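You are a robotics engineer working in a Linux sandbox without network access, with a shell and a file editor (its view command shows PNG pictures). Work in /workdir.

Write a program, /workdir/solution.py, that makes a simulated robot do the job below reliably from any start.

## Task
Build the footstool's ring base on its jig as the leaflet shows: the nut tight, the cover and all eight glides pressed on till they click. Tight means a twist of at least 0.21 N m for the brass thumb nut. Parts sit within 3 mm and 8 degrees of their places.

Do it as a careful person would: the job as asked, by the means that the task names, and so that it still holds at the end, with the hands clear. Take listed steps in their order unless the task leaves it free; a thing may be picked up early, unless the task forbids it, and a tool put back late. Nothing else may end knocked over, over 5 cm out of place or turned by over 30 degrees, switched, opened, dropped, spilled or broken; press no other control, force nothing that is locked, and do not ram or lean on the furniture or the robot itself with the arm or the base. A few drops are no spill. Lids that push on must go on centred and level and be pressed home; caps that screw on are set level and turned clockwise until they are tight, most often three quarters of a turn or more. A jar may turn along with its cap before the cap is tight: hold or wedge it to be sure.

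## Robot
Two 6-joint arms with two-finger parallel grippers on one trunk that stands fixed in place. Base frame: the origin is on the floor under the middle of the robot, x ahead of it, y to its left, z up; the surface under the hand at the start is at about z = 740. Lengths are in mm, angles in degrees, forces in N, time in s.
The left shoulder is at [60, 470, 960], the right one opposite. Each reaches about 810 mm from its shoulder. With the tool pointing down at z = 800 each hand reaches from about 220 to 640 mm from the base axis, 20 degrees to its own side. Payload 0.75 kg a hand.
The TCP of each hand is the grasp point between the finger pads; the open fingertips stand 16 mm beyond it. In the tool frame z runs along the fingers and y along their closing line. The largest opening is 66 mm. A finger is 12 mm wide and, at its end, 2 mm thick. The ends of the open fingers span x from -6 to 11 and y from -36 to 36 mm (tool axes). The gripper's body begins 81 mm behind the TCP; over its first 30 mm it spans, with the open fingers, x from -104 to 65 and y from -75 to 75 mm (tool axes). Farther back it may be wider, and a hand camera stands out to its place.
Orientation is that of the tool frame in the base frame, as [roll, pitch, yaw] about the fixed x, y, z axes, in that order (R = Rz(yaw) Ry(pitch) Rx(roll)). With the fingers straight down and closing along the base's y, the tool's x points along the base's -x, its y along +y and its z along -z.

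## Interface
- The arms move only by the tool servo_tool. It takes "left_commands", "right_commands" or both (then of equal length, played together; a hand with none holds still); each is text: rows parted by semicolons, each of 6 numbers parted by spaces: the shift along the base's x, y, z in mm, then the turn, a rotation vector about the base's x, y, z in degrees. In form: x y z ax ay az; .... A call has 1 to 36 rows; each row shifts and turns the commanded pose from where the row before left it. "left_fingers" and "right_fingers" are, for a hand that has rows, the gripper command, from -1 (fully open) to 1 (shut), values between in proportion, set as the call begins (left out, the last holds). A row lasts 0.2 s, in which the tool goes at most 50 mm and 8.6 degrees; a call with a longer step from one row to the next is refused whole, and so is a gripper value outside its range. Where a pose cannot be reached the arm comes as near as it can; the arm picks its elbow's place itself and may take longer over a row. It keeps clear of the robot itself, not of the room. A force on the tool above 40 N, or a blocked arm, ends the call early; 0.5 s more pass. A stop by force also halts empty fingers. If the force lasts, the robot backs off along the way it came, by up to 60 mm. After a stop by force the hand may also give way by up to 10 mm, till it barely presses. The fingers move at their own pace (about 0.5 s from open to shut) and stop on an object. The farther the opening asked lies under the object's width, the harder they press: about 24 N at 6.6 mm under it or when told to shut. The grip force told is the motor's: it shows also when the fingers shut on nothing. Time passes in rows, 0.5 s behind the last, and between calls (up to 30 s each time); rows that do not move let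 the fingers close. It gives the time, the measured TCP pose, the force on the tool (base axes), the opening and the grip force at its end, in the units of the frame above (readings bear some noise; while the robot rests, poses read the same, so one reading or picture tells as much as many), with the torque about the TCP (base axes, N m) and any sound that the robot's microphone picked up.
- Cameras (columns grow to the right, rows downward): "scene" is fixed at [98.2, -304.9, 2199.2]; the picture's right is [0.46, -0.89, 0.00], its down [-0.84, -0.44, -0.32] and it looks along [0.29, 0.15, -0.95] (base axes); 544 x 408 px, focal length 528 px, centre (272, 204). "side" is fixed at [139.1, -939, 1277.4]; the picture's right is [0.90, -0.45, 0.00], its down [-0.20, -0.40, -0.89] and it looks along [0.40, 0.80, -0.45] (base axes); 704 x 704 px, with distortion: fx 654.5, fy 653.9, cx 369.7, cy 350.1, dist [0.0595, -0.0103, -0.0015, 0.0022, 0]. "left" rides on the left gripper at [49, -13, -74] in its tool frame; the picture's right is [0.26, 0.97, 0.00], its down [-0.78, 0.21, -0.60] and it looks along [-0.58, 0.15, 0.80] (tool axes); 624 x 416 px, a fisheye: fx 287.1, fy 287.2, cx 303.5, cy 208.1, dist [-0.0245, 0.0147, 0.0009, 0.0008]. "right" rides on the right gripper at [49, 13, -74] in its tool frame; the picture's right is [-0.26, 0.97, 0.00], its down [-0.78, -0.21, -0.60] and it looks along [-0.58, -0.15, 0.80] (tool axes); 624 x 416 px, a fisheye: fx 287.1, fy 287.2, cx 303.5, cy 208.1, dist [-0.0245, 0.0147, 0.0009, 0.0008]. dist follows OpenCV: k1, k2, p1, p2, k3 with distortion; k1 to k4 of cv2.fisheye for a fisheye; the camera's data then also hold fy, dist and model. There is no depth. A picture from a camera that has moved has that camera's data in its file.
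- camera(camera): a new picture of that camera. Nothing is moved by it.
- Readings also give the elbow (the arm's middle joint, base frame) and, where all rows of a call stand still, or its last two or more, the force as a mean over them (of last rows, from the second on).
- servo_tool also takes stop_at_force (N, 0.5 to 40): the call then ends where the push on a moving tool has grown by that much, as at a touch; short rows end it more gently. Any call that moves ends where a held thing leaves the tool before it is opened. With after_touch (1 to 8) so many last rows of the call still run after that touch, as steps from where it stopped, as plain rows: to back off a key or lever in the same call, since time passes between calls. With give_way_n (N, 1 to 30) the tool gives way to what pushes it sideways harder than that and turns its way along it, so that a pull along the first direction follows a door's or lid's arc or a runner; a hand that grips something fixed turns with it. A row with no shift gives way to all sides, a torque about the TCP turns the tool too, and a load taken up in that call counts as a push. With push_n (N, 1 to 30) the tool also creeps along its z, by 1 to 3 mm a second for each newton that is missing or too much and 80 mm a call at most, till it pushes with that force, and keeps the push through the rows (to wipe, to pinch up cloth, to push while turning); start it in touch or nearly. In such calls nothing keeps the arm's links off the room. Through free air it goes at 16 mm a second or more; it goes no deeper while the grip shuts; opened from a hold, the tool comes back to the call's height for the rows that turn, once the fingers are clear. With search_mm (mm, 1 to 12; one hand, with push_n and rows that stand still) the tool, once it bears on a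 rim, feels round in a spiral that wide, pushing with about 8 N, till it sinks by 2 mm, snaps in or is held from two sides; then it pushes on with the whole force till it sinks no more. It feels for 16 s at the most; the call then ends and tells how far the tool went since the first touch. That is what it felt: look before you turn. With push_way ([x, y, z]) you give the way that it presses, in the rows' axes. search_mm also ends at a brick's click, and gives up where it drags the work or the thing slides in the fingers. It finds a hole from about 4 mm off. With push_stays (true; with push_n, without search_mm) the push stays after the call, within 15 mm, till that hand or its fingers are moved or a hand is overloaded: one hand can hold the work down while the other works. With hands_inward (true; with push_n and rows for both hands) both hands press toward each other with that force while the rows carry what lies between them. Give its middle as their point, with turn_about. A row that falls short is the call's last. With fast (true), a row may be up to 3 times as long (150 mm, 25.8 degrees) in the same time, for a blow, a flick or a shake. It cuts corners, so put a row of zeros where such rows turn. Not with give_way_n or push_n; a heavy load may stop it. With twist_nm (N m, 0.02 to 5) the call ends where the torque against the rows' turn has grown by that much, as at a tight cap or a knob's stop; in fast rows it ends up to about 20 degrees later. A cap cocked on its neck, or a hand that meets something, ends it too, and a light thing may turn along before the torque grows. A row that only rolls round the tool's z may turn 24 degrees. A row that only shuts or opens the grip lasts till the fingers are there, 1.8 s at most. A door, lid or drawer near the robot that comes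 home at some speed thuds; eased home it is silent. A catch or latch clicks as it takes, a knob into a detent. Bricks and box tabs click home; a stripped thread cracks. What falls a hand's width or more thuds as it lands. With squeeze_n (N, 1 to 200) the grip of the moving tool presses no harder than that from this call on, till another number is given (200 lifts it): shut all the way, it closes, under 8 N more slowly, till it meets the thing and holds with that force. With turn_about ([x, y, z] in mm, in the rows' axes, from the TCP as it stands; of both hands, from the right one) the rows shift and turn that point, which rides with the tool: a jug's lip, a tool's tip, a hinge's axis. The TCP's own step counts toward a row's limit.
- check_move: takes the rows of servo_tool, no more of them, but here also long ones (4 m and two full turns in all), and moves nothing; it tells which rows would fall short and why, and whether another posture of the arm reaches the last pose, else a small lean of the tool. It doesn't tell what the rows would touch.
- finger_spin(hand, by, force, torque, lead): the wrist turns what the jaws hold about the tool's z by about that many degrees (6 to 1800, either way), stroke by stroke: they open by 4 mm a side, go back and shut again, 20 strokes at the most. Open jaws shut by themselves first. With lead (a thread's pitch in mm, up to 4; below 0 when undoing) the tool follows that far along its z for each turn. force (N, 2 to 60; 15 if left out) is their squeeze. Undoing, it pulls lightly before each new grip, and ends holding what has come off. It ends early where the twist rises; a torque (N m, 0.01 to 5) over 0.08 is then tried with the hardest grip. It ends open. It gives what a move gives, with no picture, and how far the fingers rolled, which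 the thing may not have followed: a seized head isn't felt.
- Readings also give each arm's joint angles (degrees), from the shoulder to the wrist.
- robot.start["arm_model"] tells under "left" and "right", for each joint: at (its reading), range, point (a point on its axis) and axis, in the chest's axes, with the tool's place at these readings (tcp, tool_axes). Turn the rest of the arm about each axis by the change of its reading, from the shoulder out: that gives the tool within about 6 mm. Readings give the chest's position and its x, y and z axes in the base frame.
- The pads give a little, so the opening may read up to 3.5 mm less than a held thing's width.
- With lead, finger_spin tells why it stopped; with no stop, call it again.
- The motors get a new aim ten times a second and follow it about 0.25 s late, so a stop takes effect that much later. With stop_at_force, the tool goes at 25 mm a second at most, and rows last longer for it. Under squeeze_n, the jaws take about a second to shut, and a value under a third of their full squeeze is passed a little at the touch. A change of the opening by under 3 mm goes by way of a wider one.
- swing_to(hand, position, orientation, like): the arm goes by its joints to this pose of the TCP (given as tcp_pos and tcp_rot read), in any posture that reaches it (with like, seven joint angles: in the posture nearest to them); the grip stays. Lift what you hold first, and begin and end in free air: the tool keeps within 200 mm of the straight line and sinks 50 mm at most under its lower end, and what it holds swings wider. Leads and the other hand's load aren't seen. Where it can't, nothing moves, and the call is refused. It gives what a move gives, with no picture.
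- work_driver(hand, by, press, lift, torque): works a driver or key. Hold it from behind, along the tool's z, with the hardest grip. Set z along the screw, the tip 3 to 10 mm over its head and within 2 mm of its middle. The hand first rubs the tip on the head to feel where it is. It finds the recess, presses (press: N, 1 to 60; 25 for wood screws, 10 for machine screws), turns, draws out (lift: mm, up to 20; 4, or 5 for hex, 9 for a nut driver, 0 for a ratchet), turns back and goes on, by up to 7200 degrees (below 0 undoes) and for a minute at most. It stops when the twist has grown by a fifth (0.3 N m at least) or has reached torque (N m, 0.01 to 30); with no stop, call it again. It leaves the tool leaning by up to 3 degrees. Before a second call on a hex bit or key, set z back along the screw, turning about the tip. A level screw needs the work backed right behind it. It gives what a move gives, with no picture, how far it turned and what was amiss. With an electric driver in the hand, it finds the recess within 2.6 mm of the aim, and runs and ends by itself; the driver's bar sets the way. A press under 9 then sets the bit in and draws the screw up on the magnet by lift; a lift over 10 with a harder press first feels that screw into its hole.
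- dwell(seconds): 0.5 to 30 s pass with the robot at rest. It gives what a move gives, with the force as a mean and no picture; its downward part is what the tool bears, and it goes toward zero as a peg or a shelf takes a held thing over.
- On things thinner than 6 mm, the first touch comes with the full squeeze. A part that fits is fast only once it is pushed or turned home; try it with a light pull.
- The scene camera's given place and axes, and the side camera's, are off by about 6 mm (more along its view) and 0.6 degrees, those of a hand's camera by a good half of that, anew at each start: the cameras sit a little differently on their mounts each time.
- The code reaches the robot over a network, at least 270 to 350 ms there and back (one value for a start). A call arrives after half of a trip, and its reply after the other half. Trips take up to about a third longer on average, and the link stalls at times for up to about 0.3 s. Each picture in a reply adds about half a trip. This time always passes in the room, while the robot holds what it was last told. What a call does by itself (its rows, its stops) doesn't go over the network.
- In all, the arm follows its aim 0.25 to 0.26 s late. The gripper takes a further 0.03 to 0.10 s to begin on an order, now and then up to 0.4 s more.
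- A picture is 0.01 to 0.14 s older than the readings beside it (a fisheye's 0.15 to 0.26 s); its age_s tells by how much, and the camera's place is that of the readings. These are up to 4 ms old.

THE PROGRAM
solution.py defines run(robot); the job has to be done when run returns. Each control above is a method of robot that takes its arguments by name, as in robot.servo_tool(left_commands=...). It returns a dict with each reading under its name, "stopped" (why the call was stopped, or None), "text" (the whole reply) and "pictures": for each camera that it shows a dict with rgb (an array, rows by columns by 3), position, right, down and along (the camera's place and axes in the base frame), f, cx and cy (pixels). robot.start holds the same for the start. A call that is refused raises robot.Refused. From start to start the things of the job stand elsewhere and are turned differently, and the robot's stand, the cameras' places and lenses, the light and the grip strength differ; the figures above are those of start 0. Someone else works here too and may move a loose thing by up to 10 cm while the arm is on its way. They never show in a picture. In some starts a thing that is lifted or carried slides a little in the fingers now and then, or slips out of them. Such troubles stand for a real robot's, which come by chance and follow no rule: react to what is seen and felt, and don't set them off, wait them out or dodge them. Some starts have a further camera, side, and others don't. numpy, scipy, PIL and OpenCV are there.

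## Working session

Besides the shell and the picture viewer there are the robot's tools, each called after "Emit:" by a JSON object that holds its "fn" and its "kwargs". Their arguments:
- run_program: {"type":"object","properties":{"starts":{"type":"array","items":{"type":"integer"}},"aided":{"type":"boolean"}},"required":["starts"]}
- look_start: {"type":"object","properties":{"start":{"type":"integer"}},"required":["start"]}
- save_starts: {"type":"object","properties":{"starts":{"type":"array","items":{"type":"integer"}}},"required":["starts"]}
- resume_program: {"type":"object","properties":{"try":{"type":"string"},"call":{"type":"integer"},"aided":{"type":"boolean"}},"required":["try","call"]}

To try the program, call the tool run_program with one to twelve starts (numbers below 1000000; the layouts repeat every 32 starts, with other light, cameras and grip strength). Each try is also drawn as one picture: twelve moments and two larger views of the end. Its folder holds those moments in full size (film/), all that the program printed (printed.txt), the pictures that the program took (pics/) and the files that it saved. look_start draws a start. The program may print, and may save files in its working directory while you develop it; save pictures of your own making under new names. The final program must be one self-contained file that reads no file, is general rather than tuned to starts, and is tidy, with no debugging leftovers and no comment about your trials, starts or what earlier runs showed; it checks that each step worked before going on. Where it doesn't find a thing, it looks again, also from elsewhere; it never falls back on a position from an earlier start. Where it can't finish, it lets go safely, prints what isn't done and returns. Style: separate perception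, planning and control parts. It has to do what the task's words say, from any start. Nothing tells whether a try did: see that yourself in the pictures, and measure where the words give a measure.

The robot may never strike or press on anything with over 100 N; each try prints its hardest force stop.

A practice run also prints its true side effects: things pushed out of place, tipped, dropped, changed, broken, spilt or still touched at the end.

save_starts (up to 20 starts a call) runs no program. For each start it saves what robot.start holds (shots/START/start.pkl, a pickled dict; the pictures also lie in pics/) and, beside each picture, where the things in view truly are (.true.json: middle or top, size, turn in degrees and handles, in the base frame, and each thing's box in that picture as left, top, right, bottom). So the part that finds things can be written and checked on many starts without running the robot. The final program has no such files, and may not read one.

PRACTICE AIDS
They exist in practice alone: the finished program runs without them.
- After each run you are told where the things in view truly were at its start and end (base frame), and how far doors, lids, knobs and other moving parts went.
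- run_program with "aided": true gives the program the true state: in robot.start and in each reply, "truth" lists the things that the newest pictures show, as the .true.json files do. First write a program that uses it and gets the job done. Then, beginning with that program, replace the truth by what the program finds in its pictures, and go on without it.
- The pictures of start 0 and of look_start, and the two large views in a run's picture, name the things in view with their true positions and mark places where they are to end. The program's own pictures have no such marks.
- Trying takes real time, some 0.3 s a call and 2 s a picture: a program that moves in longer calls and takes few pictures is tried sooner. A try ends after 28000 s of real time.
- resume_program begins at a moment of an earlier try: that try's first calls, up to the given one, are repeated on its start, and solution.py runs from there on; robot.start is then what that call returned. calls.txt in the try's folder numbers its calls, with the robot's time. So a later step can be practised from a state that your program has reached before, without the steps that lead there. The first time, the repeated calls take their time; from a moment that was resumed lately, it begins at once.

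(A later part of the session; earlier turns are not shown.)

```bash
cd /workdir && cat src/a_*.py src/b_*.py src/h_*.py
```

```text
import os

os.environ.setdefault("OPENBLAS_NUM_THREADS", "1")

import functools
import itertools
from dataclasses import dataclass

import cv2
import numpy as np
from scipy.interpolate import CubicSpline
from scipy.optimize import least_squares
from scipy.spatial import ConvexHull, cKDTree
from scipy.spatial.transform import Rotation


class Trouble(Exception):
    """A step went wrong. Looking again and starting it anew may mend it."""


# ======================================================================================
# Geometry. Poses are 4 x 4 matrices; lengths are in mm and angles in degrees.
# ======================================================================================

EX, EY, UP = np.eye(3)


def vec(*values):
    return np.array(values, float)


def norm(v):
    return np.linalg.norm(v, axis=-1)


def unit(v):
    return v / np.maximum(norm(v), 1e-12)[..., None]


def sind(angle):
    return np.sin(np.radians(angle))


def cosd(angle):
    return np.cos(np.radians(angle))


def heading(v):
    return np.degrees(np.arctan2(v[1], v[0]))


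def level(angle):
    """The level unit vector with this heading."""
    return vec(cosd(angle), sind(angle), 0)


def wrap(angle, period=360):
    return (angle + period / 2) % period - period / 2


def angle_between(a, b):
    return np.degrees(np.arccos(np.clip(unit(a) @ unit(b), -1, 1)))


def rot(turn):
    """The rotation matrix of a rotation vector."""
    return cv2.Rodrigues(np.radians(np.asarray(turn, float)))[0]


def turn_of(rotation):
    """The rotation vector of a rotation matrix."""
    return Rotation.from_matrix(rotation[:3, :3]).as_rotvec(degrees=True)


def pose(position=(0, 0, 0), rotation=np.eye(3)):
    result = np.eye(4)
    result[:3, :3], result[:3, 3] = rotation, position
    return result


def inverse(frame):
    return np.linalg.inv(frame)


def apply(frame, points):
    return np.asarray(points, float) @ frame[:3, :3].T + frame[:3, 3]


def apply_each(frames, points):
    return points @ np.swapaxes(frames[:, :3, :3], 1, 2) + frames[:, None, :3, 3]


def shifted(frame, shift):
    return pose(shift) @ frame


def nudged(frame, step):
    """The frame shifted by step[:3] and turned about its own origin by step[3:]."""
    return pose(frame[:3, 3] + step[:3], rot(step[3:]) @ frame[:3, :3])


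def step_between(start, end):
    """The step with which nudged() takes one frame to the other."""
    return np.r_[end[:3, 3] - start[:3, 3], turn_of(end[:3, :3] @ start[:3, :3].T)]


def turning(turn, about=(0, 0, 0)):
    return pose(about, rot(turn)) @ pose(-np.asarray(about))


def tilt_of(frame):
    return angle_between(frame[:3, 2], UP)


def turn_onto(a, b):
    """The least turn that takes direction a to direction b."""
    axis = np.cross(a, b)
    if norm(axis) < 1e-9:
        axis = np.cross(a, EX if abs(unit(a)[0]) < 0.9 else EY)
    return unit(axis) * angle_between(a, b)


class Mesh:
    """Closed triangle surfaces, with what it takes to tell their outline from any eye."""

    CREASE = 38

    def __init__(self, *shells):
        starts = np.cumsum([0] + [len(points) for points, _ in shells])
        self.points = np.vstack([points for points, _ in shells])
        faces = np.vstack([shell[1] + start for shell, start in zip(shells, starts)])
        a, b, c = self.points[faces.T]
        normals = np.cross(b - a, c - a)
        real = norm(normals) > 1e-7
        self.faces, self.normals = faces[real], unit(normals[real])
        sides = np.sort(np.vstack([self.faces[:, k] for k in ([0, 1], [1, 2], [2, 0])]), 1)
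        order = np.lexsort(sides.T)
        twin = np.flatnonzero((sides[order[1:]] == sides[order[:-1]]).all(1))
        self.edges = sides[order[twin]]
        self.edge_faces = np.c_[order[twin], order[twin + 1]] % len(self.faces)
        first, second = self.normals[self.edge_faces.T]
        self.sharp = (first * second).sum(1) < cosd(self.CREASE)
        self.edge_shell = np.searchsorted(starts, self.edges[:, 0], "right") - 1

    def facing(self, eye):
        return ((eye - self.points[self.faces[:, 0]]) * self.normals).sum(1) > 0

    def outline(self, eye, spacing):
        """Samples, `spacing` radians apart, of the rims and creases that face the eye.

        Returns their edges, their shares along these edges, and which are on a rim."""
        first, second = self.facing(eye)[self.edge_faces.T]
        edges = np.flatnonzero((first != second) | (first & second & self.sharp))
        a, b = self.points[self.edges[edges].T]
        lengths = norm(unit(a - eye) - unit(b - eye))
        ends = np.cumsum(lengths)
        along = np.arange(spacing / 2, ends[-1], spacing)
        which = np.searchsorted(ends, along)
        shares = 1 - (ends[which] - along) / lengths[which]
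        return edges[which], 0.1 + 0.8 * shares, (first != second)[edges[which]]

    def depth(self, eye, rays):
        """How far each unit ray from the eye goes until it meets the surface."""
        front = self.facing(eye)
        a, b, c = self.points[self.faces[front].T] - eye
        rays32 = rays.astype(np.float32)
        inside = np.ones((len(rays), len(a)), bool)
        for p, q in ((a, b), (b, c), (c, a)):
            inside &= rays32 @ np.cross(p, q).T.astype(np.float32) <= 0
        ray, face = np.nonzero(inside)
        normals = self.normals[front][face]
        reach = (normals * a[face]).sum(1) / np.minimum((normals * rays[ray]).sum(1), -1e-9)
        nearest = np.full(len(rays), np.inf)
        np.minimum.at(nearest, ray, reach)
        return nearest

    def dots(self, spacing, faces):
        """Points spread evenly over some of the faces."""
        a, b, c = corners = self.points[self.faces[faces].T]
        counts = np.ceil(2 * norm(np.cross(b - a, c - a)) / spacing ** 2).astype(int)
        shares = np.random.default_rng(0).dirichlet((1, 1, 1), counts.sum())
        points = np.einsum("nk,knc->nc", shares, np.repeat(corners, counts, 1))
        cells = np.floor(points / spacing) @ (1, 1e3, 1e6)
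        return points[np.unique(cells, return_index=True)[1]]


def skin(loops):
    """The surface through loops of points, each running anticlockwise round the way on."""
    count, size = loops.shape[:2]
    i, j = np.mgrid[:count - 1, :size]
    a, b = i * size + j, i * size + (j + 1) % size
    faces = np.r_[np.stack([a, b, b + size], -1), np.stack([a, b + size, a + size], -1)]
    return loops.reshape(-1, 3), faces.reshape(-1, 3)


def lathe(profile, sides=32, at=(0, 0, 0)):
    """The surface of revolution of (radius, height) pairs that go up its outer side."""
    circle = np.array([level(a) for a in np.arange(sides) * 360 / sides])
    return skin(np.array([radius * circle + height * UP + at for radius, height in profile]))


def hull(points):
    points = np.array(points, float)
    solid = ConvexHull(points)
    a, b, c = points[solid.simplices.T]
    inward = (np.cross(b - a, c - a) * solid.equations[:, :3]).sum(1) < 0
    return points, np.where(inward[:, None], solid.simplices[:, ::-1], solid.simplices)


def box(xs, ys, zs):
    return hull(list(itertools.product(xs, ys, zs)))


def fourfold(shell, start=0):
    """Four copies of a shell, a quarter turn apart."""
    return [(shell[0] @ rot(UP * (start + 90 * k)).T, shell[1]) for k in range(4)]
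# ======================================================================================
# Shapes: the parts, the fixtures and the hand. Origins lie at the bottom.
# ======================================================================================

TABLE = 740
PLATE_HALF, PLATE_TOP = 165, 14.7
RING_RADIUS, RING_BOTTOM, RING_TOP, PIN_TOP = 145, 79.4, 95, 114
POST_ANGLE = 22.5
HUB_PINS, FLANGE_TOP, STUD_TOP = 20, 40, 69
LEG_SPAN = 125
LEG_CHORD = unit(vec(LEG_SPAN, 0, 40))
FINGERTIP, PAD_MIDDLE, WIDEST = 16.8, 3.0, 66

# How the logarithms of red, green and blue mostly grow from a thing out over its rim.
DARK, BLUE, WOOD = vec(0.7, 0.3, 0), vec(1, 0, -1), vec(-1, 0, 1)
BRASS, PALE, PLAIN = vec(0, -0.6, 1), vec(0, 0, -1), vec(0, 0, 0)


class Shape:
    """A mesh made of pieces of different tones.

    It looks the same after a turn by `period` degrees about its z; 0 means round."""

    def __init__(self, name, period, *pieces):
        self.name, self.period = name, period
        self.mesh = Mesh(*[shell for _, *shells in pieces for shell in shells])
        self.tones = np.array([tone for tone, *shells in pieces for _ in shells])
        self.low, self.high = self.mesh.points.min(0), self.mesh.points.max(0)
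        self.middle = (self.low + self.high) / 2
        self.radius, self.height = self.high[1], self.high[2]
        self.extent = norm(self.mesh.points - self.middle).max()

    def dots(self):
        """Points on its surface, but for the flat of a board, on which things stand."""
        mesh = self.mesh
        low = mesh.points[mesh.faces, 2].max(1) < (BOARDS[self][2] + 0.1 if self in BOARDS else -1e9)
        return mesh.dots(2.5 if self.extent < 250 else 6, ~low | (abs(mesh.normals[:, 2]) < 0.9))


def rounded(half_x, half_y, corner, steps=4):
    """The outline of a rectangle with rounded corners, anticlockwise."""
    signs = ((1, 1), (-1, 1), (-1, -1), (1, -1))
    return np.array([(sx * (half_x - corner) + corner * cosd(90 * k + a),
                      sy * (half_y - corner) + corner * sind(90 * k + a))
                     for k, (sx, sy) in enumerate(signs) for a in np.linspace(0, 90, steps)])


def washer(radius, hole, low, high, at=(0, 0, 0), sides=32):
    return lathe([(hole, low), (radius, low), (radius, high), (hole, high), (hole, low)], sides, at)


def cap(radius, height, edge, hole, depth):
    """A puck with a rounded top edge and a hole from below."""
    shoulder = rounded(radius, height, edge, 3)[:3]
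    return lathe([(0, depth), (hole, depth), (hole, 0), (radius, 0), *shoulder, (0, height)], 40)


def pin(radius, low, high, x, foot=(), point=4.5):
    shaft = [(radius, high - point), (0.25 * radius, high), (0, high)]
    return lathe([*foot, (radius, low), *shaft], 20, (x, 0, 0))


leg_height = CubicSpline(np.linspace(6, 119, 7), (5.5, 6.3, 15.3, 27.8, 39.7, 45.4, 44.8))


def leg_bar():
    loops = []
    for x in np.linspace(6, 119, 22):
        across = unit(vec(-leg_height(x, 1), 0, 1))
        section = rounded(np.interp(x, (6, 16, 30), (5.95, 7.05, 8.45)), 4.3, 2.1)
        loops.append(vec(x, 0, leg_height(x)) + section @ np.array([EY, across]))
    return skin(np.array(loops))


def jig_pieces():
    section = rounded(11.85, (RING_TOP - RING_BOTTOM) / 2, 3.65)
    section += (RING_RADIUS, (RING_TOP + RING_BOTTOM) / 2)
    boss = [(10.9, RING_TOP), (10.9, RING_TOP + 10)]
    bar = ((25.65, PLATE_TOP), (36, PLATE_TOP), (36, 25.8), (28.4, 25.8), (25.65, 21.5))
    plate = rounded(PLATE_HALF, PLATE_HALF, 25, 7)
    return [
        (DARK, lathe([*section, section[0]], 96),
         *fourfold(pin(3.45, RING_TOP, PIN_TOP, RING_RADIUS), 45),
         *fourfold(pin(3.45, RING_TOP + 10, PIN_TOP, RING_RADIUS, boss))),
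        (WOOD, hull([(x, y, z) for x, y in plate for z in (0, PLATE_TOP)])),
        (BLUE, *fourfold(box((132, 170), (-11.7, 11.7), (PLATE_TOP, RING_BOTTOM)), POST_ANGLE)),
        (PLAIN, *fourfold(box((142, 170), (-8.7, 8.7), (RING_TOP, 98.7)), POST_ANGLE)),
        (PALE, *fourfold(hull([(x, y, z) for x, z in bar for y in (-15.9, 15.9)])))]


JIG = Shape("jig", 90, *jig_pieces())
RING = Shape("ring", 0, jig_pieces()[0][:2])
TRAY = Shape("tray", 180, (WOOD, box((-139.7, 139.7), (-104.7, 104.7), (0, 9))))
RACK = Shape("rack", 360, (WOOD, box((-129.5, 129.5), (-95, 95), (0, 9))),
             (PLAIN, box((-115, 115), (-73, -42.4), (9, 56.8)),
              box((-115, 115), (51.6, 67.8), (9, 16.8))))
BOARDS = {JIG: (PLATE_HALF, PLATE_HALF, PLATE_TOP), TRAY: TRAY.high, RACK: (*RACK.high[:2], 9)}
LEAFLET = Shape("leaflet", 360, (PLAIN, hull([
    (up * cosd(62) + behind, y, 3 + up * sind(62))
    for up in (0, 297) for y in (-207, 207) for behind in (0, 2)])))
# The bin, the rags and the spare fixture, which have fixed places round that of the jig.
CLUTTER = Shape("clutter", 360, (PLAIN, box((55, 410), (422, 578), (0, 78)),
                                 box((150, 420), (-700, -495), (0, 60)),
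                                 box((402, 520), (-530, -248), (0, 40))))
HUB = Shape("hub", 90,
            (DARK, hull([(x, y, z) for half, z in ((22.5, 0), (25, 1.65), (25, 6.6))
                         for x, y in rounded(half, half, 1.7, 2)]),
             lathe([(20.1, 6.6), (20.1, 28.8), (27.85, 28.8), (27.85, 39.7), (0, 39.7)], 48)),
            (PLAIN, lathe([(3.95, 39.7), (3.95, STUD_TOP - 1), (2.9, STUD_TOP), (0, STUD_TOP)], 20),
             *fourfold(pin(3.05, 39.7, 48.4, HUB_PINS, point=2.7), 45)))
LEG = Shape("leg", 360, (DARK, leg_bar(), washer(8.35, 3.75, 0, 10),
                         washer(10.85, 4.35, 39.8, 50.2, (LEG_SPAN, 0, 0))))
DISC = Shape("clamp disc", 0, (PLAIN, washer(27, 4.55, 0, 8, sides=48)))
NUT = Shape("thumb nut", 0, (BRASS, lathe(
    [(4.4, 0), (13.5, 0), (15.66, 0.9), (15.66, 11.95), (4.4, 11.95), (4.4, 0)], 36)))
COVER = Shape("cover", 0, (PLAIN, cap(21.4, 21, 4.85, 18, 15)))
GLIDE = Shape("glide", 0, (BLUE, cap(10.9, 14.2, 1.55, 3.9, 10)))
PARTS = {HUB: 1, LEG: 4, DISC: 1, NUT: 1, COVER: 1, GLIDE: 8}


@dataclass(eq=False)
class Thing:
    shape: Shape
    frame: np.ndarray
    sure: bool = False  # whether its pose is known well enough to reach for it
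    failures: int = 0

    @property
    def middle(self):
        return apply(self.frame, self.shape.middle)

    def turned_over(self):
        return Thing(self.shape, self.frame @ turning(180 * EY, self.shape.middle))


def centred(shape, middle, rotation=np.eye(3)):
    return Thing(shape, pose(middle, rotation) @ pose(-shape.middle))


def floor_under(points, things):
    """The height of the bench, or of the board on it, below each point."""
    floor = np.full(points.shape[:-1], float(TABLE))
    for board in things:
        if board.shape in BOARDS:
            *half, top = BOARDS[board.shape]
            floor[(abs(apply(inverse(board.frame), points)[..., :2]) < half).all(-1)] = TABLE + top
    return floor


def finger_loops(opening):
    """The cross-sections of the finger on the tool's +y side, from its root to its tip."""
    rungs = [(-48.9 + 8.63 * sind(a), 18.86 + 8.63 * cosd(a), 25.9)
             for a in np.linspace(-70, 50, 8)]
    rungs += [(16 - back, 8.49 + 0.2 * back, 2.1 + 0.446 * back - 0.677 * (back / 50) ** 2)
              for back in np.linspace(54.8, 16 - FINGERTIP, 5)]
    loops = []
    for z, front, outer in rungs:
        rear, inner = -1.84 - 0.362 * (16 - z), 0.04 + 0.101 * (16 - z)
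        loops.append([(rear, inner, z), (front, inner, z), (front, outer, z), (rear, outer, z)])
    return np.array(loops) + EY * opening / 2


def fingers_shape(opening):
    loops = finger_loops(opening)
    loops = np.r_[[np.tile(loops[0].mean(0), (4, 1))], loops, [np.tile(loops[-1].mean(0), (4, 1))]]
    shape = Shape("fingers", 360, (DARK, skin(loops), skin(loops[:, ::-1] * (1, -1, 1))))
    shape.mesh.sharp[:] = False
    return shape


def finger_roots(opening):
    """The boxes between the fingers and the gripper's rail."""
    inner, outer = opening / 2 + 5, opening / 2 + 27
    return [((-30, 21), (inner, outer), (-81, -56)), ((-30, 21), (-outer, -inner), (-81, -56))]


# The gripper's rail, the wrist, the hand camera and the bracket on the far side of the wrist.
HAND_BOXES = [((-27, 27), (-75, 75), (-99, -79)), ((-25, 25), (-28, 28), (-220, -99)),
              ((37, 65), (-24, 24), (-92, -68)), ((-104, -25), (-22, 22), (-135, -95))]
HAND = Shape("hand", 360, (DARK, *[box(*corners) for corners in HAND_BOXES + finger_roots(16)],
                           *[hull(finger_loops(16).reshape(-1, 3) * (1, y, 1)) for y in (1, -1)]))


# ======================================================================================
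# Planning: keeping clear. What moves is a set of balls: rows of x, y, z and radius.
# ======================================================================================

def balls_in(*ranges, swell=0):
    """Balls that fill a box."""
    radius = min(high - low for low, high in ranges) / 2
    axes = []
    for low, high in ranges:
        count = int(np.ceil((high - low - 2 * radius) / (1.5 * radius + 1) - 0.2)) + 1
        axes.append(np.linspace(low + radius, high - radius, count) if count > 1
                    else [(low + high) / 2])
    return [(*centre, radius + swell) for centre in itertools.product(*axes)]


@functools.lru_cache(maxsize=None)
def hand_balls(opening):
    loops, finger, z = finger_loops(opening), [], FINGERTIP - 1
    while z > -52:
        rear, inner, front, outer = (np.interp(z, loops[:, 0, 2], loops[:, corner, axis])
                                     for corner in (0, 2) for axis in (0, 1))
        radius = (outer - inner) / 2
        finger += balls_in((rear, front), (inner, outer), (z - radius, z + radius))
        z -= max(1.2 * radius, 3)
    balls = finger + [(x, -y, z, radius) for x, y, z, radius in finger] + [(0, 0, -200, 45)]
    for corners in finger_roots(opening) + HAND_BOXES:
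        balls += balls_in(*corners, swell=4)
    return np.array(balls)


def part_balls(shape):
    if shape is LEG:
        return np.array([(x, 0, leg_height(x), 10) for x in np.linspace(0, LEG_SPAN, 10)])
    points = shape.mesh.dots(9, slice(None))
    return np.c_[points, np.full(len(points), 3.0)]


class Obstacles:
    """Tells how far something stays from a set of things and from the bench."""

    def __init__(self, things):
        self.things = things
        points = np.vstack([apply(thing.frame, thing.shape.dots) for thing in things])
        self.tree = cKDTree(points, balanced_tree=False)

    def distances(self, points, farthest):
        return np.minimum(self.tree.query(points, distance_upper_bound=farthest)[0], farthest)

    def gaps(self, tools, balls, ample):
        """The clearance, up to `ample`, at each tool pose. Fingertips may skim the bench."""
        centres, radii = apply_each(tools, balls[:, :3]), balls[:, 3]
        heights = centres[..., 2] - radii - floor_under(centres, self.things)
        gaps = np.where(heights < 0, heights - 2, heights + 8 * (radii < 3)).min(1, initial=ample)
        for radius in np.unique(radii):
            distances = self.distances(centres[:, radii == radius], radius + ample)
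            gaps = np.minimum(gaps, distances.min(1) - radius)
        return gaps


def raised(linkage, joints, height):
    """Joint angles that lift the tool to a height, drawn in toward the shoulder if need be."""
    tool = linkage.tool(joints)
    inward = -level(linkage.outward(apply(tool, -200 * UP)))
    shifts = [UP * max(height - tool[2, 3], 0) + inward * way for way in range(0, 150, 5)]
    options = linkage.joints(np.array([shifted(tool, shift) for shift in shifts]))
    good = (options[:, 2] > min(joints[2], 30) - 0.1) & (abs(options - joints).max(1) < 60)
    good &= (options[:, 4] > 9) & (options[:, 4] < 124) & (abs(options[:, 5]) < 173)
    return options[good.argmax()] if good.any() else joints


def route(linkage, start, goal, balls, obstacles):
    """A joint path that keeps clear and slows down near things, or None."""
    heights = [linkage.tool(joints)[2, 3] for joints in (start, goal)]
    options = []
    for rise in (0, 30, 60, 100, 140, 190, 250):
        height = min(heights) + rise
        corners = [start, raised(linkage, start, height), raised(linkage, goal, height), goal]
        path = np.vstack([start] + [np.linspace(a, b, int(abs(b - a) @ linkage.SWEEP / 14) + 2)[1:]
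                                    for a, b in zip(corners, corners[1:])])
        tools = np.array([linkage.tool(joints) for joints in path])
        gaps = obstacles.gaps(tools, balls, 35)
        steps = np.array([step_between(a, b) for a, b in zip(tools, tools[1:])])
        gone = np.r_[0, np.cumsum(norm(steps[:, :3]))]
        wanted = np.minimum(gaps[0] + 0.3 * gone, gaps[-1] + 0.3 * (gone[-1] - gone))
        shortfall = (np.minimum(wanted, 30) - gaps).max()
        if gaps.min() > min(gaps[0], gaps[-1], 8) - 4:
            paces = np.clip(1.2 * gaps[1:], 12, 42)
            rows = np.maximum(norm(steps[:, :3]) / paces, norm(steps[:, 3:]) / 8)
            options.append((shortfall + rise / 40, path, np.r_[0, np.cumsum(rows)]))
            if shortfall < 2:
                break
    if not options:
        return None
    _, path, rows = min(options, key=lambda option: option[0])
    times = np.linspace(0, rows[-1], int(rows[-1]) + 2)[1:]
    return list(np.transpose([np.interp(times, rows, angles) for angles in path.T]))
```

```bash
cd /workdir && cat src/c_*.py src/j_*.py src/k_*.py
```

```text
# ======================================================================================
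# Kinematics
# ======================================================================================

class Linkage:
    """Where one arm's tool is for given joint readings, and the other way round.

    `errors` holds what the readings miss: the zeros of the six joints, the shoulder's
    shift and lean, the lengths of the two long links, and a step of the tool."""

    SPREAD = np.r_[1.2, 1.2, 1.2, 2.5, 2.5, 2.5, 7, 5, 4, 0.4, 0.7, 1.5, 1.5,
                   0.7, 0.7, 0.7, 0.25, 0.25, 0.25]
    LOW = vec(-120, -60, 24, -160, 10, -168)
    HIGH = vec(120, 69.3, 160, 160, 121, 168)
    SWEEP = vec(9, 9, 6, 3, 3.5, 1.5)  # about how far the hand moves for a degree of each joint
    CRANK = np.degrees(np.arctan2(60, 300))

    def __init__(self, side, errors=None):
        self.side, self.sign = side, 1 if side == "right" else -1
        self.errors = e = np.zeros(len(self.SPREAD)) if errors is None else errors
        self.shoulder = pose(vec(60, -470 * self.sign, 960) + e[6:9], rot([e[9], e[10], 0]))
        self.upper, self.fore = np.hypot(60, 300) + e[11], 300 + e[12]
        self.hand = nudged(pose(199.7 * UP), e[13:19])

    def frames(self, joints):
        """The frames behind the six joints."""
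        q = joints + self.errors[:6]
        elbow = self.upper * vec(sind(self.CRANK), 0, cosd(self.CRANK))
        offsets = (0 * UP, 0 * UP, elbow, self.fore * UP, 0 * UP, 0 * UP)
        links = [pose(at, rot(axis * a)) for at, axis, a in zip(offsets, self.axes(), q)]
        return np.array(list(itertools.accumulate([self.shoulder] + links, np.matmul))[1:])

    def axes(self):
        roll = self.sign * UP
        return np.array([roll, EY, EY, roll, EY, roll])

    def tool(self, joints):
        return self.frames(joints)[-1] @ self.hand

    def jacobian(self, joints, point):
        """The step of a point that rides on the tool, for one degree of each joint."""
        frames = self.frames(joints)
        axes = np.einsum("nij,nj->ni", frames[:, :3, :3], self.axes())
        return np.c_[np.radians(np.cross(axes, point - frames[:, :3, 3])), axes].T

    def joints(self, tools, nearest=False):
        """The readings that give one tool pose or many; where it is too far, NaN or the nearest."""
        wrists = inverse(self.shoulder) @ tools @ inverse(self.hand)
        x, y, z = np.moveaxis(wrists[..., :3, 3], -1, 0)
        upper, fore = self.upper, self.fore
        cosine = (x * x + y * y + z * z - upper ** 2 - fore ** 2) / (2 * upper * fore)
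        bend = np.arccos(np.where(np.abs(cosine) <= 1, cosine, 1 if nearest else np.nan))
        swing = np.arctan2(y, x)
        lean = (np.arctan2(np.hypot(x, y), z)
                - np.arctan2(fore * np.sin(bend), upper + fore * np.cos(bend)))
        a, b, c = np.moveaxis(wrists[..., :3, :3], (-2, -1), (0, 1))
        a, b = np.cos(swing) * a + np.sin(swing) * b, np.cos(swing) * b - np.sin(swing) * a
        slope = lean + bend
        a, c = np.cos(slope) * a - np.sin(slope) * c, np.cos(slope) * c + np.sin(slope) * a
        angles = (self.sign * swing, lean, bend, self.sign * np.arctan2(b[2], a[2]),
                  np.arccos(np.clip(c[2], -1, 1)), self.sign * np.arctan2(c[1], -c[0]))
        crank = vec(0, -self.CRANK, self.CRANK, 0, 0, 0)
        return np.degrees(np.stack(angles, -1)) + crank - self.errors[:6]

    def allows(self, joints):
        return ((joints > self.LOW) & (joints < self.HIGH)).all(-1)

    def reach(self, points):
        return norm(points[..., :2] - self.shoulder[:2, 3])

    def outward(self, point):
        """The heading from the shoulder to a point."""
        return heading(point[:2] - self.shoulder[:2, 3])


def pointing(position, yaw, pitch=0, spin=0):
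    """A tool pose: fingers down, closing across `yaw`, then pitched toward `yaw`."""
    return pose(position, rot(UP * yaw) @ rot(EY * (180 - pitch)) @ rot(UP * spin))
# ======================================================================================
# Planning: grasps, and the way of a part to its seat
# ======================================================================================

GRIP_WIDTHS = {HUB: [55], LEG: [16.4, 9], DISC: [53], NUT: [31], COVER: [42], GLIDE: [21], RING: [24]}
RING_OPENING, NUT_OPENING = 38, 44


def pinch(point, yaw, pitch, beyond):
    """The tool pose whose pads meet on a point, with the fingertips `beyond` mm past it."""
    return pointing(point, yaw, pitch) @ pose((-PAD_MIDDLE, 0, beyond - FINGERTIP))


def round_grasps(shape):
    """Kinds of grasp across a round part: one for each pitch, and on the hub for each yaw."""
    middle, half = (FLANGE_TOP - 5, 9) if shape is HUB else (shape.height / 2, shape.height / 2)
    period = shape.period or 10
    for pitch, first in itertools.product(range(-177, 180, 6), range(0, period, 10)):
        slant = wrap(pitch, 90 if half > 7 else 180)
        room = min(0.85 * half - 0.4, 6.3) - 5.3 * abs(sind(slant))
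        beyond = np.clip(room / cosd(slant), 0, 6)
        tools = [pinch(UP * middle, yaw, pitch, beyond) for yaw in range(first, 360, period)]
        yield tools, np.full(len(tools), max(3 - beyond, 0) / 2)


def leg_grasps():
    """Kinds of grasp on a leg's flanks and on its flats, each with a few sideways leans."""
    leans = vec(0, -7, 7, -14, 14, -20, 20)
    for x, side, pitch, spin in itertools.product(
            range(32, 97, 16), range(0, 360, 90), range(-60, 61, 10), (0, 180)):
        slope = np.degrees(np.arctan(leg_height(x, 1)))
        section = pose((x, 0, leg_height(x)), rot(EY * -slope))
        beyond = (6.5 if side % 180 else 3.5) - 4 * abs(sind(pitch))
        tool = pinch(0 * UP, spin, pitch, beyond)
        yield ([section @ turning(EX * (side + lean)) @ tool for lean in leans],
               (leans / 11) ** 2 + ((x - 64) / 45) ** 2)


class Grasps:
    """Tool poses in a part's frame, by kind and variant.

    Whichever variant of a kind it is taken with, the part lies the same way in the hand."""

    def __init__(self, shape):
        self.opening = GRIP_WIDTHS[shape][0] + 11
        kinds = leg_grasps() if shape is LEG else round_grasps(shape)
        tools, costs = map(np.array, zip(*kinds))
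        balls = hand_balls(self.opening)
        distances = cKDTree(shape.dots).query(apply_each(tools[:, 0], balls[:, :3]))[0]
        clear = (distances - balls[:, 3]).min(1) > 1.5
        self.tools, self.costs = tools[clear], costs[clear]

    def pair_costs(self):
        """For any two kinds, how awkward it is for both hands to hold the part at once."""
        tips, palms = (apply_each(self.tools[:, 0], UP[None] * z)[:, 0] for z in (12, -90))
        apart, wide = norm(tips[:, None] - tips), norm(palms[:, None] - palms)
        costs = 2 * ramp(-wide, -210, -150) ** 2 + ramp(-apart, -45, -30)
        return np.where((apart > 30) & (wide > 150), costs, np.inf)


grasps_of = functools.lru_cache(maxsize=None)(Grasps)


@functools.lru_cache(maxsize=None)
def like_poses(shape):
    """Poses, relative to its seat, in which a part may be let go, and what each one costs."""
    if shape is LEG:
        rolls = np.arange(-14, 15, 2.0)
        return np.array([turning(LEG_CHORD * roll, 3 * UP) for roll in rolls]), (rolls / 7) ** 2
    yaws = np.arange(0, 360, shape.period or 5)
    return np.array([turning(UP * yaw) for yaw in yaws]), np.zeros(len(yaws))


def backed_off(tool, distance):
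    return tool @ pose(-UP * distance)


def strain(linkage, tools, opening, obstacles, in_air=False):
    """How awkward each tool pose is for an arm; infinite where it is out of reach or collides."""
    shape, tools = tools.shape[:-2], tools.reshape(-1, 4, 4)
    slants = np.degrees(np.arccos(np.clip(-tools[:, 2, 2], -1, 1))) * (not in_air)
    costs, good = np.full(len(tools), np.inf), np.flatnonzero(slants < 57)
    joints = linkage.joints(tools[good])
    fine = linkage.allows(joints)
    for near in (shifted(tools[good], 30 * UP), backed_off(tools[good], 35)):
        near = linkage.joints(near)
        fine &= linkage.allows(near) & (abs(near - joints).max(1) < 30)
    good, joints = good[fine], joints[fine]
    if len(good):
        margins = np.minimum(joints - linkage.LOW, linkage.HIGH - joints)
        gaps = obstacles.gaps(tools[good], hand_balls(opening), 8)
        steepness = tools[good, 2, :3] @ unit(SIGHT_LINE[0] - FINGERTIP * UP)
        costs[good] = ((slants[good] / 44) ** 2 + 2.4 * (1 - steepness) * (not in_air)
                       + 0.7 * (ramp(-margins, -18, 0) ** 2).sum(1) + 0.5 * (joints[:, 5] / 170) ** 2
                       + np.minimum(0.07 / sind((joints[:, 2] - linkage.CRANK) / 2) ** 2, 2.2)
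                       + np.where(gaps > -1, ((8 - gaps) / 4) ** 2, np.inf))
    return costs.reshape(shape)


@dataclass(eq=False)
class Seat:
    """A place for a part, on the thing `base`. It slides down into it by `depth`."""
    base: Thing
    local: np.ndarray
    depth: float = 0

    @property
    def frame(self):
        return self.base.frame @ self.local


def free_spots(footprint, radius, shared, bench, linkages, obstacles):
    """Spots with room round a footprint's points: a handy one for each arm, and some for both."""
    x, y = np.mgrid[-192:200:8, -480:560:8]
    spots = apply(bench.home, np.c_[x.ravel(), y.ravel(), 0 * x.ravel()])
    spots[:, 2] = floor_under(spots, obstacles.things)
    points = spots[:, None] + footprint
    room = [obstacles.distances(points + UP * z, radius + 50) - 12 for z in (35, 65, 95)]
    room += [obstacles.distances(points + 3 * UP, radius + 38), bench.margin(points)]
    room = np.min(room, (0, 2)) - radius
    spots, room = spots[room > 7], room[room > 7]
    reaches = [linkage.reach(spots) for linkage in linkages.values()]
    wishes = [(1, abs(reach - 440) / 4 - room) for reach in reaches]
    for count, costs in wishes + [(shared, np.max(reaches, 0) - 2 * room)]:
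        for _ in range(count):
            if np.isfinite(costs).any():
                spot = spots[costs.argmin()]
                costs = np.where(norm(spots - spot) > 65, costs, np.inf)
                yield spot


def resting_places(part, bench, linkages, obstacles):
    """Seats on the bench or its boards where a part can wait."""
    shape = part.shape
    if shape is LEG:
        places = [(spot, rot(UP * yaw) @ rot(EY * 19)) for line in range(0, 180, 30)
                  for spot in free_spots(np.outer(np.linspace(-66, 66, 7), level(line)), 16, 1,
                                         bench, linkages, obstacles) for yaw in (line, line + 180)]
    else:
        radius = 1.1 * norm(shape.mesh.points[:, :2]).max()
        places = []
        for spot in free_spots(np.zeros((1, 3)), radius, 7, bench, linkages, obstacles):
            turns = attitudes((0,), range(0, shape.period or 1, 30))
            if tilt_of(part.frame) > 60 and shape in (GLIDE, COVER) and bench.margin(spot) > 60:
                turns += attitudes((90,)) + attitudes((180,), ways=1)
            places += [(spot, turn) for turn in turns]
    ground, seats = Thing(None, np.eye(4)), []
    for spot, turn in places:
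        lowest = ((shape.mesh.points - shape.middle) @ turn[2]).min()
        seats.append(Seat(ground, centred(shape, spot - UP * lowest, turn).frame))
    return seats


@dataclass
class Handover:
    """The giving hand's tool pose, and the other hand's grasp."""
    tool: np.ndarray
    grasp: np.ndarray


class Way:
    """The cheapest ways for a part to one of some seats.

    Where no grasp suits both ends, it goes by resting places, or a leg from hand to hand."""

    REGRASP, HANDOVER = 4, 5
    MEETING = vec(420, 0, 1010)

    def __init__(self, part, seats, bench, linkages):
        self.part, self.bench, self.linkages = part, bench, linkages
        self.grasps, self.obstacles = grasps_of(part.shape), Obstacles(bench.things(part))
        self.stops = {seat: 0 for seat in seats}  # with what is left to pay from each
        self.to_go = np.min([self.costs_at(seat.frame, 2).min(2) for seat in seats], 0)
        self.widened = False

    def costs_at(self, frame, fussiness=1, opening=None):
        """By arm, kind and variant: the cost of holding the part in this pose."""
        tools = frame @ self.grasps.tools
        return np.array([strain(linkage, tools, opening or self.grasps.opening, self.obstacles)
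                         for linkage in self.linkages.values()]) + fussiness * self.grasps.costs

    def widen(self):
        """Takes resting places and handovers into account."""
        if self.widened:
            return
        self.widened = True
        places = resting_places(self.part, self.bench, self.linkages, self.obstacles)
        tables = [self.costs_at(place.frame).min(2) for place in places]
        risks = [ramp(-self.bench.margin(place.frame[:3, 3]), -60, -20) for place in places]
        for _ in range(4):
            for place, table, risk in zip(places, tables, risks):
                self.stops[place] = self.REGRASP + risk + (table + self.to_go).min()
                self.to_go = np.minimum(self.to_go, table + self.stops[place])
            if self.part.shape is LEG:
                passed = (self.grasps.pair_costs + self.to_go[::-1, None]).min(2)
                self.to_go = np.minimum(self.to_go, passed + self.HANDOVER)

    def first_grasp(self):
        """The arm's side, the grasp as made and as the part then lies, and the opening; or None."""
        random = np.random.default_rng(self.part.failures)
        openings = self.grasps.opening, self.grasps.opening - 5
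        costs = np.array([self.costs_at(self.part.frame, 1, opening) + 2.5 * k
                          for k, opening in enumerate(openings)])
        costs += min(self.part.failures, 3) * random.random(costs.shape[1:])
        if (costs + self.to_go[..., None]).min() > costs.min() + self.REGRASP:
            self.widen()
        costs += self.to_go[..., None]
        tight, arm, kind, variant = best = np.unravel_index(costs.argmin(), costs.shape)
        if np.isinf(costs[best]):
            return None
        return list(self.linkages)[arm], *self.grasps.tools[kind, [variant, 0]], openings[tight]

    def release(self, side, grasp, seat, like=None):
        """The cost and the tool pose of the best way to bring the held part into a seat."""
        poses, costs = like_poses(self.part.shape)
        tools = seat.frame @ poses @ grasp
        costs = costs + strain(self.linkages[side], tools, self.grasps.opening, self.obstacles)
        if like is not None:
            turns = np.array([norm(step_between(like, tool)[3:]) for tool in tools])
            costs += np.where(turns < 35, (turns / 15) ** 2, np.inf)
        return costs.min(), tools[costs.argmin()]

    def lookout(self, side, grasp, tool, seat):
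        """A tool pose above a seat from which the camera sees past the held part, if it can."""
        linkage, shape = self.linkages[side], self.part.shape
        above = shifted(tool, UP * min(seat.depth + 15, 30))
        for shift in (0, 10, 20, 30) if seat.depth and shape is not LEG else ():
            option = shifted(above, -shift * level(heading(tool[:3, 0])))
            held = Thing(shape, option @ inverse(grasp))
            target = seat.frame[None, :3, 3] + UP * (seat.depth + 4)
            if (linkage.allows(linkage.joints(option))
                    and self.obstacles.gaps(option[None], hand_balls(self.grasps.opening), 9) > 8
                    and not hidden(target, apply(option, SIGHT_LINE[0]), [held])[0]):
                return option
        return above

    def next_stop(self, side, grasp):
        """Where the held part goes next: a seat, a resting place, a handover, or None."""
        options = [(self.release(side, grasp, seat)[0] + rest, seat)
                   for seat, rest in self.stops.items() if rest < np.inf]
        if min(cost for cost, _ in options) > self.REGRASP + 1:
            if not self.widened:
                self.widen()
                return self.next_stop(side, grasp)
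            if self.part.shape is LEG:
                options += itertools.islice(self.handovers(side, grasp), 12)
        cost, stop = min(options, key=lambda option: option[0])
        return stop if cost < np.inf else None

    def handovers(self, side, grasp):
        """Ways to pass the held part to the other hand, with their costs, likeliest first."""
        giver = list(self.linkages).index(side)
        kind = norm((self.grasps.tools[:, 0] - grasp) * (30, 30, 30, 1)).sum(1).argmin()
        rests = self.grasps.pair_costs[kind] + self.to_go[1 - giver] + self.HANDOVER
        balls = hand_balls(WIDEST)
        holding = hand_balls(self.grasps.opening)
        for other in np.argsort(rests)[:np.isfinite(rests).sum()]:
            taking = self.grasps.tools[other, 0]
            apart = norm(apply(taking, balls[:, :3])[:, None] - apply(grasp, holding[:, :3]))
            gap = (apart - balls[:, 3:] - holding[:, 3]).min()
            if gap < 12:
                continue
            left, right = (grasp, taking) if giver == 0 else (taking, grasp)
            lined_up = turning(turn_onto(right[:3, 2] - left[:3, 2], EY)) @ pose(-LEG.middle)
            frames = np.array([pose(self.MEETING, rot(EX * roll)) @ lined_up
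                               for roll in range(0, 360, 10)])
            costs = sum(strain(linkage, frames @ tool, WIDEST, self.obstacles, in_air=True)
                        for linkage, tool in zip(self.linkages.values(), (left, right)))
            if costs.min() < np.inf:
                yield (rests[other] + costs.min() / 2 + 20 / gap - 1,
                       Handover(frames[costs.argmin()] @ grasp, taking))


def awkwardness(part, bench):
    """Ranks loose parts: those that lie upright, on top and near the jig's front come first."""
    points = apply(part.frame, part.shape.dots)
    others = [other for other in bench.loose if other is not part]
    covered = hidden(points[::15], part.middle + 1000 * UP, others).any()
    return (200 * covered + 100 * part.failures + min(tilt_of(part.frame), 60)
            - part.middle[2] / 2 + part.middle[0] / 20)


def best_tool(tools, linkages, costs):
    """The arm's side and the one of the tool poses for which costs(linkage) is least."""
    table = np.array([costs(linkage) for linkage in linkages.values()])
    if np.isinf(table.min()):
        raise Trouble("no arm gets there")
    arm, index = np.unravel_index(table.argmin(), table.shape)
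    return list(linkages)[arm], tools[index]


def best_poke(point, linkages, obstacles):
    """The arm's side and the tool pose with which shut fingertips stand on a point."""
    tools = np.array([pinch(point + UP * 5 * sind(pitch), yaw, pitch, 0)
                      for pitch in range(0, 50, 6) for yaw in range(0, 360, 10)])
    return best_tool(tools, linkages, lambda linkage: strain(linkage, tools, 0, obstacles))


def ring_grasp(angle, goal, bench, linkages):
    """The arm's side and the grasp on the ring with which to slide the jig to a goal."""
    spots = [(at, 0.1 * abs(at - angle)) for at in angle + np.arange(-12, 13, 2.0)]
    grasps, costs = map(np.array, zip(*[
        (pinch(level(at) * RING_RADIUS + UP * (RING_TOP - 8), at + side, pitch, 6), cost)
        for at, cost in spots for side in (90, -90) for pitch in range(-40, 41, 10)]))
    jig, obstacles = bench.jig.frame, Obstacles(bench.things())
    beyond = Obstacles(bench.fixtures[1:])
    way = (goal - jig)[:3, 3]

    def total(linkage):
        across = sind(heading(way) - linkage.outward((jig @ grasps[0])[:3, 3]))
        return (costs + 3 * across ** 2 + strain(linkage, jig @ grasps, RING_OPENING, obstacles)
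                + strain(linkage, shifted(jig, way) @ grasps, RING_OPENING, beyond))

    return best_tool(grasps, linkages, total)


def drop_off(part, grasp, linkage, bench):
    """A tool pose that brings a held part down onto a free spot, as near upright as it can."""
    obstacles, linkages = Obstacles(bench.things(part)), {linkage.side: linkage}
    points = apply(inverse(grasp), part.shape.mesh.points)
    tools = []
    for radius in (part.shape.extent, part.shape.extent / 2):
        for spot in free_spots(np.zeros((1, 3)), radius, 0, bench, linkages, obstacles):
            for pitch in range(-30, 46, 5):
                tool = pointing(spot, linkage.outward(spot), pitch)
                offsets = apply(tool, points) - spot
                tools.append(shifted(tool, -vec(*offsets[:, :2].mean(0), offsets[:, 2].min() - 1)))
    tools = np.array(tools).reshape(-1, 4, 4)
    costs = np.arange(len(tools)) / 10 + [tilt_of(tool @ inverse(grasp)) / 5 for tool in tools]
    return best_tool(tools, linkages, lambda _: costs + strain(
        linkage, shifted(tools, 3 * UP), grasps_of(part.shape).opening, obstacles))[1]
# ======================================================================================
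# Planning: the seats of the parts, and where the jig has to stand
# ======================================================================================

LEG_TOP = FLANGE_TOP + 10
NUT_SEAT = LEG_TOP + DISC.height
THREAD_START, THREAD_PITCH = STUD_TOP - 4, 1.25
UPRIGHT_REACH = 588  # from a shoulder, with the fingers straight down over the stud


def free_seats(shape, bench):
    """The seats on the jig that still lack a part of this shape."""
    jig = bench.jig
    if shape is HUB:
        seats = [Seat(jig, pose(UP * PLATE_TOP), 11)]
    elif shape is GLIDE:
        seats = [Seat(jig, pose(level(angle) * RING_RADIUS + UP * (RING_TOP + 11)), 8)
                 for angle in range(0, 360, 45)]
    elif shape is LEG:
        seats = [leg_seat(angle, bench) for angle in range(45, 360, 90)]
    else:
        height = {DISC: LEG_TOP, NUT: THREAD_START, COVER: NUT_SEAT + 1}[shape]
        seats = [Seat(bench.fitted_part(HUB), pose(UP * height), STUD_TOP + 1 - height)]
    taken = [part.frame[:3, 3] for part in bench.fitted if part.shape is shape]
    return [seat for seat in seats if all(norm(seat.frame[:3, 3] - place) > 14 for place in taken)]


def leg_seat(angle, bench):
    """From the hub's pin to the ring's long pin at this angle."""
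    hub = inverse(bench.jig.frame) @ bench.fitted_part(HUB).frame
    twist = wrap(heading(hub[:3, 0]), 90)
    inner = hub[:3, 3] * (1, 1, 0) + level(angle + twist) * HUB_PINS
    span = level(angle) * RING_RADIUS - inner
    origin = inner + unit(span) * (norm(span) - LEG_SPAN) / 2 + UP * (PLATE_TOP + FLANGE_TOP)
    return Seat(bench.jig, pose(origin, rot(UP * heading(span))), PIN_TOP - RING_TOP)


def misfit(part, seat):
    """How far a part is off its seat at worst: sideways and upward."""
    ends = [(0, 0, 5), (LEG_SPAN, 0, 45)] if part.shape is LEG else [(0, 0, 0)]
    offsets = apply(inverse(seat.frame) @ part.frame, ends) - ends
    return norm(offsets[:, :2]).max(), offsets[:, 2].max()


def seated(part, seat):
    """The pose of a part that lies level in its seat. Only the hub's play there matters."""
    if part.shape is not HUB:
        return seat.frame
    local = inverse(seat.frame) @ part.frame
    return seat.frame @ pose(np.clip(local[:3, 3], -1, 1) * (1, 1, 0), rot(UP * heading(local[:3, 0])))


@dataclass
class Pull:
    """A slide of the jig by the ring's point at `angle`, and the parts in its way."""
    angle: float
    goal: np.ndarray
    in_the_way: list


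def plan_pull(bench, linkages):
    """The least slide of the jig that lets a hand stand upright over the stud, or None."""
    def reaches(frame):
        return [linkage.reach(frame[:3, 3]) for linkage in linkages.values()]

    def touches(frame, thing, margin):
        points = apply(inverse(frame) @ thing.frame, thing.shape.dots)
        return (abs(points[:, :2]) < PLATE_HALF + margin).all(1).any()

    if min(reaches(bench.jig.frame)) < UPRIGHT_REACH:
        return None
    boards = [thing for thing in bench.fixtures if thing.shape in (TRAY, RACK)]
    options = []
    for angle in (152, 158, 164, 170, 175, 180, 185, 190):
        in_the_way = []
        for length in range(10, 170, 5):
            goal = bench.jig.frame @ pose(level(angle) * length)
            in_the_way += [part for part in bench.loose
                           if part not in in_the_way and touches(goal, part, 6)]
            if min(reaches(goal)) < UPRIGHT_REACH - 8:
                cost = ((length / 10) ** 2 + sum(part.shape.extent / 2 for part in in_the_way)
                        + 200 * sum(touches(goal, board, 6) for board in boards)
                        + max(reaches(goal)[0] - UPRIGHT_REACH, 0))
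                options.append((cost, Pull(angle, goal, in_the_way)))
                break
    return min(options, key=lambda option: option[0], default=(0, None))[1]


def places_aside(part, pull, bench, linkages):
    """Resting places for a part that are clear of the jig before and after a pull."""
    obstacles = Obstacles(bench.things(part) + [Thing(JIG, pull.goal)])
    places = resting_places(part, bench, linkages, obstacles)
    return [place for place in places
            if floor_under(apply(place.frame, [part.shape.middle]), obstacles.things) < TABLE + 10]
```

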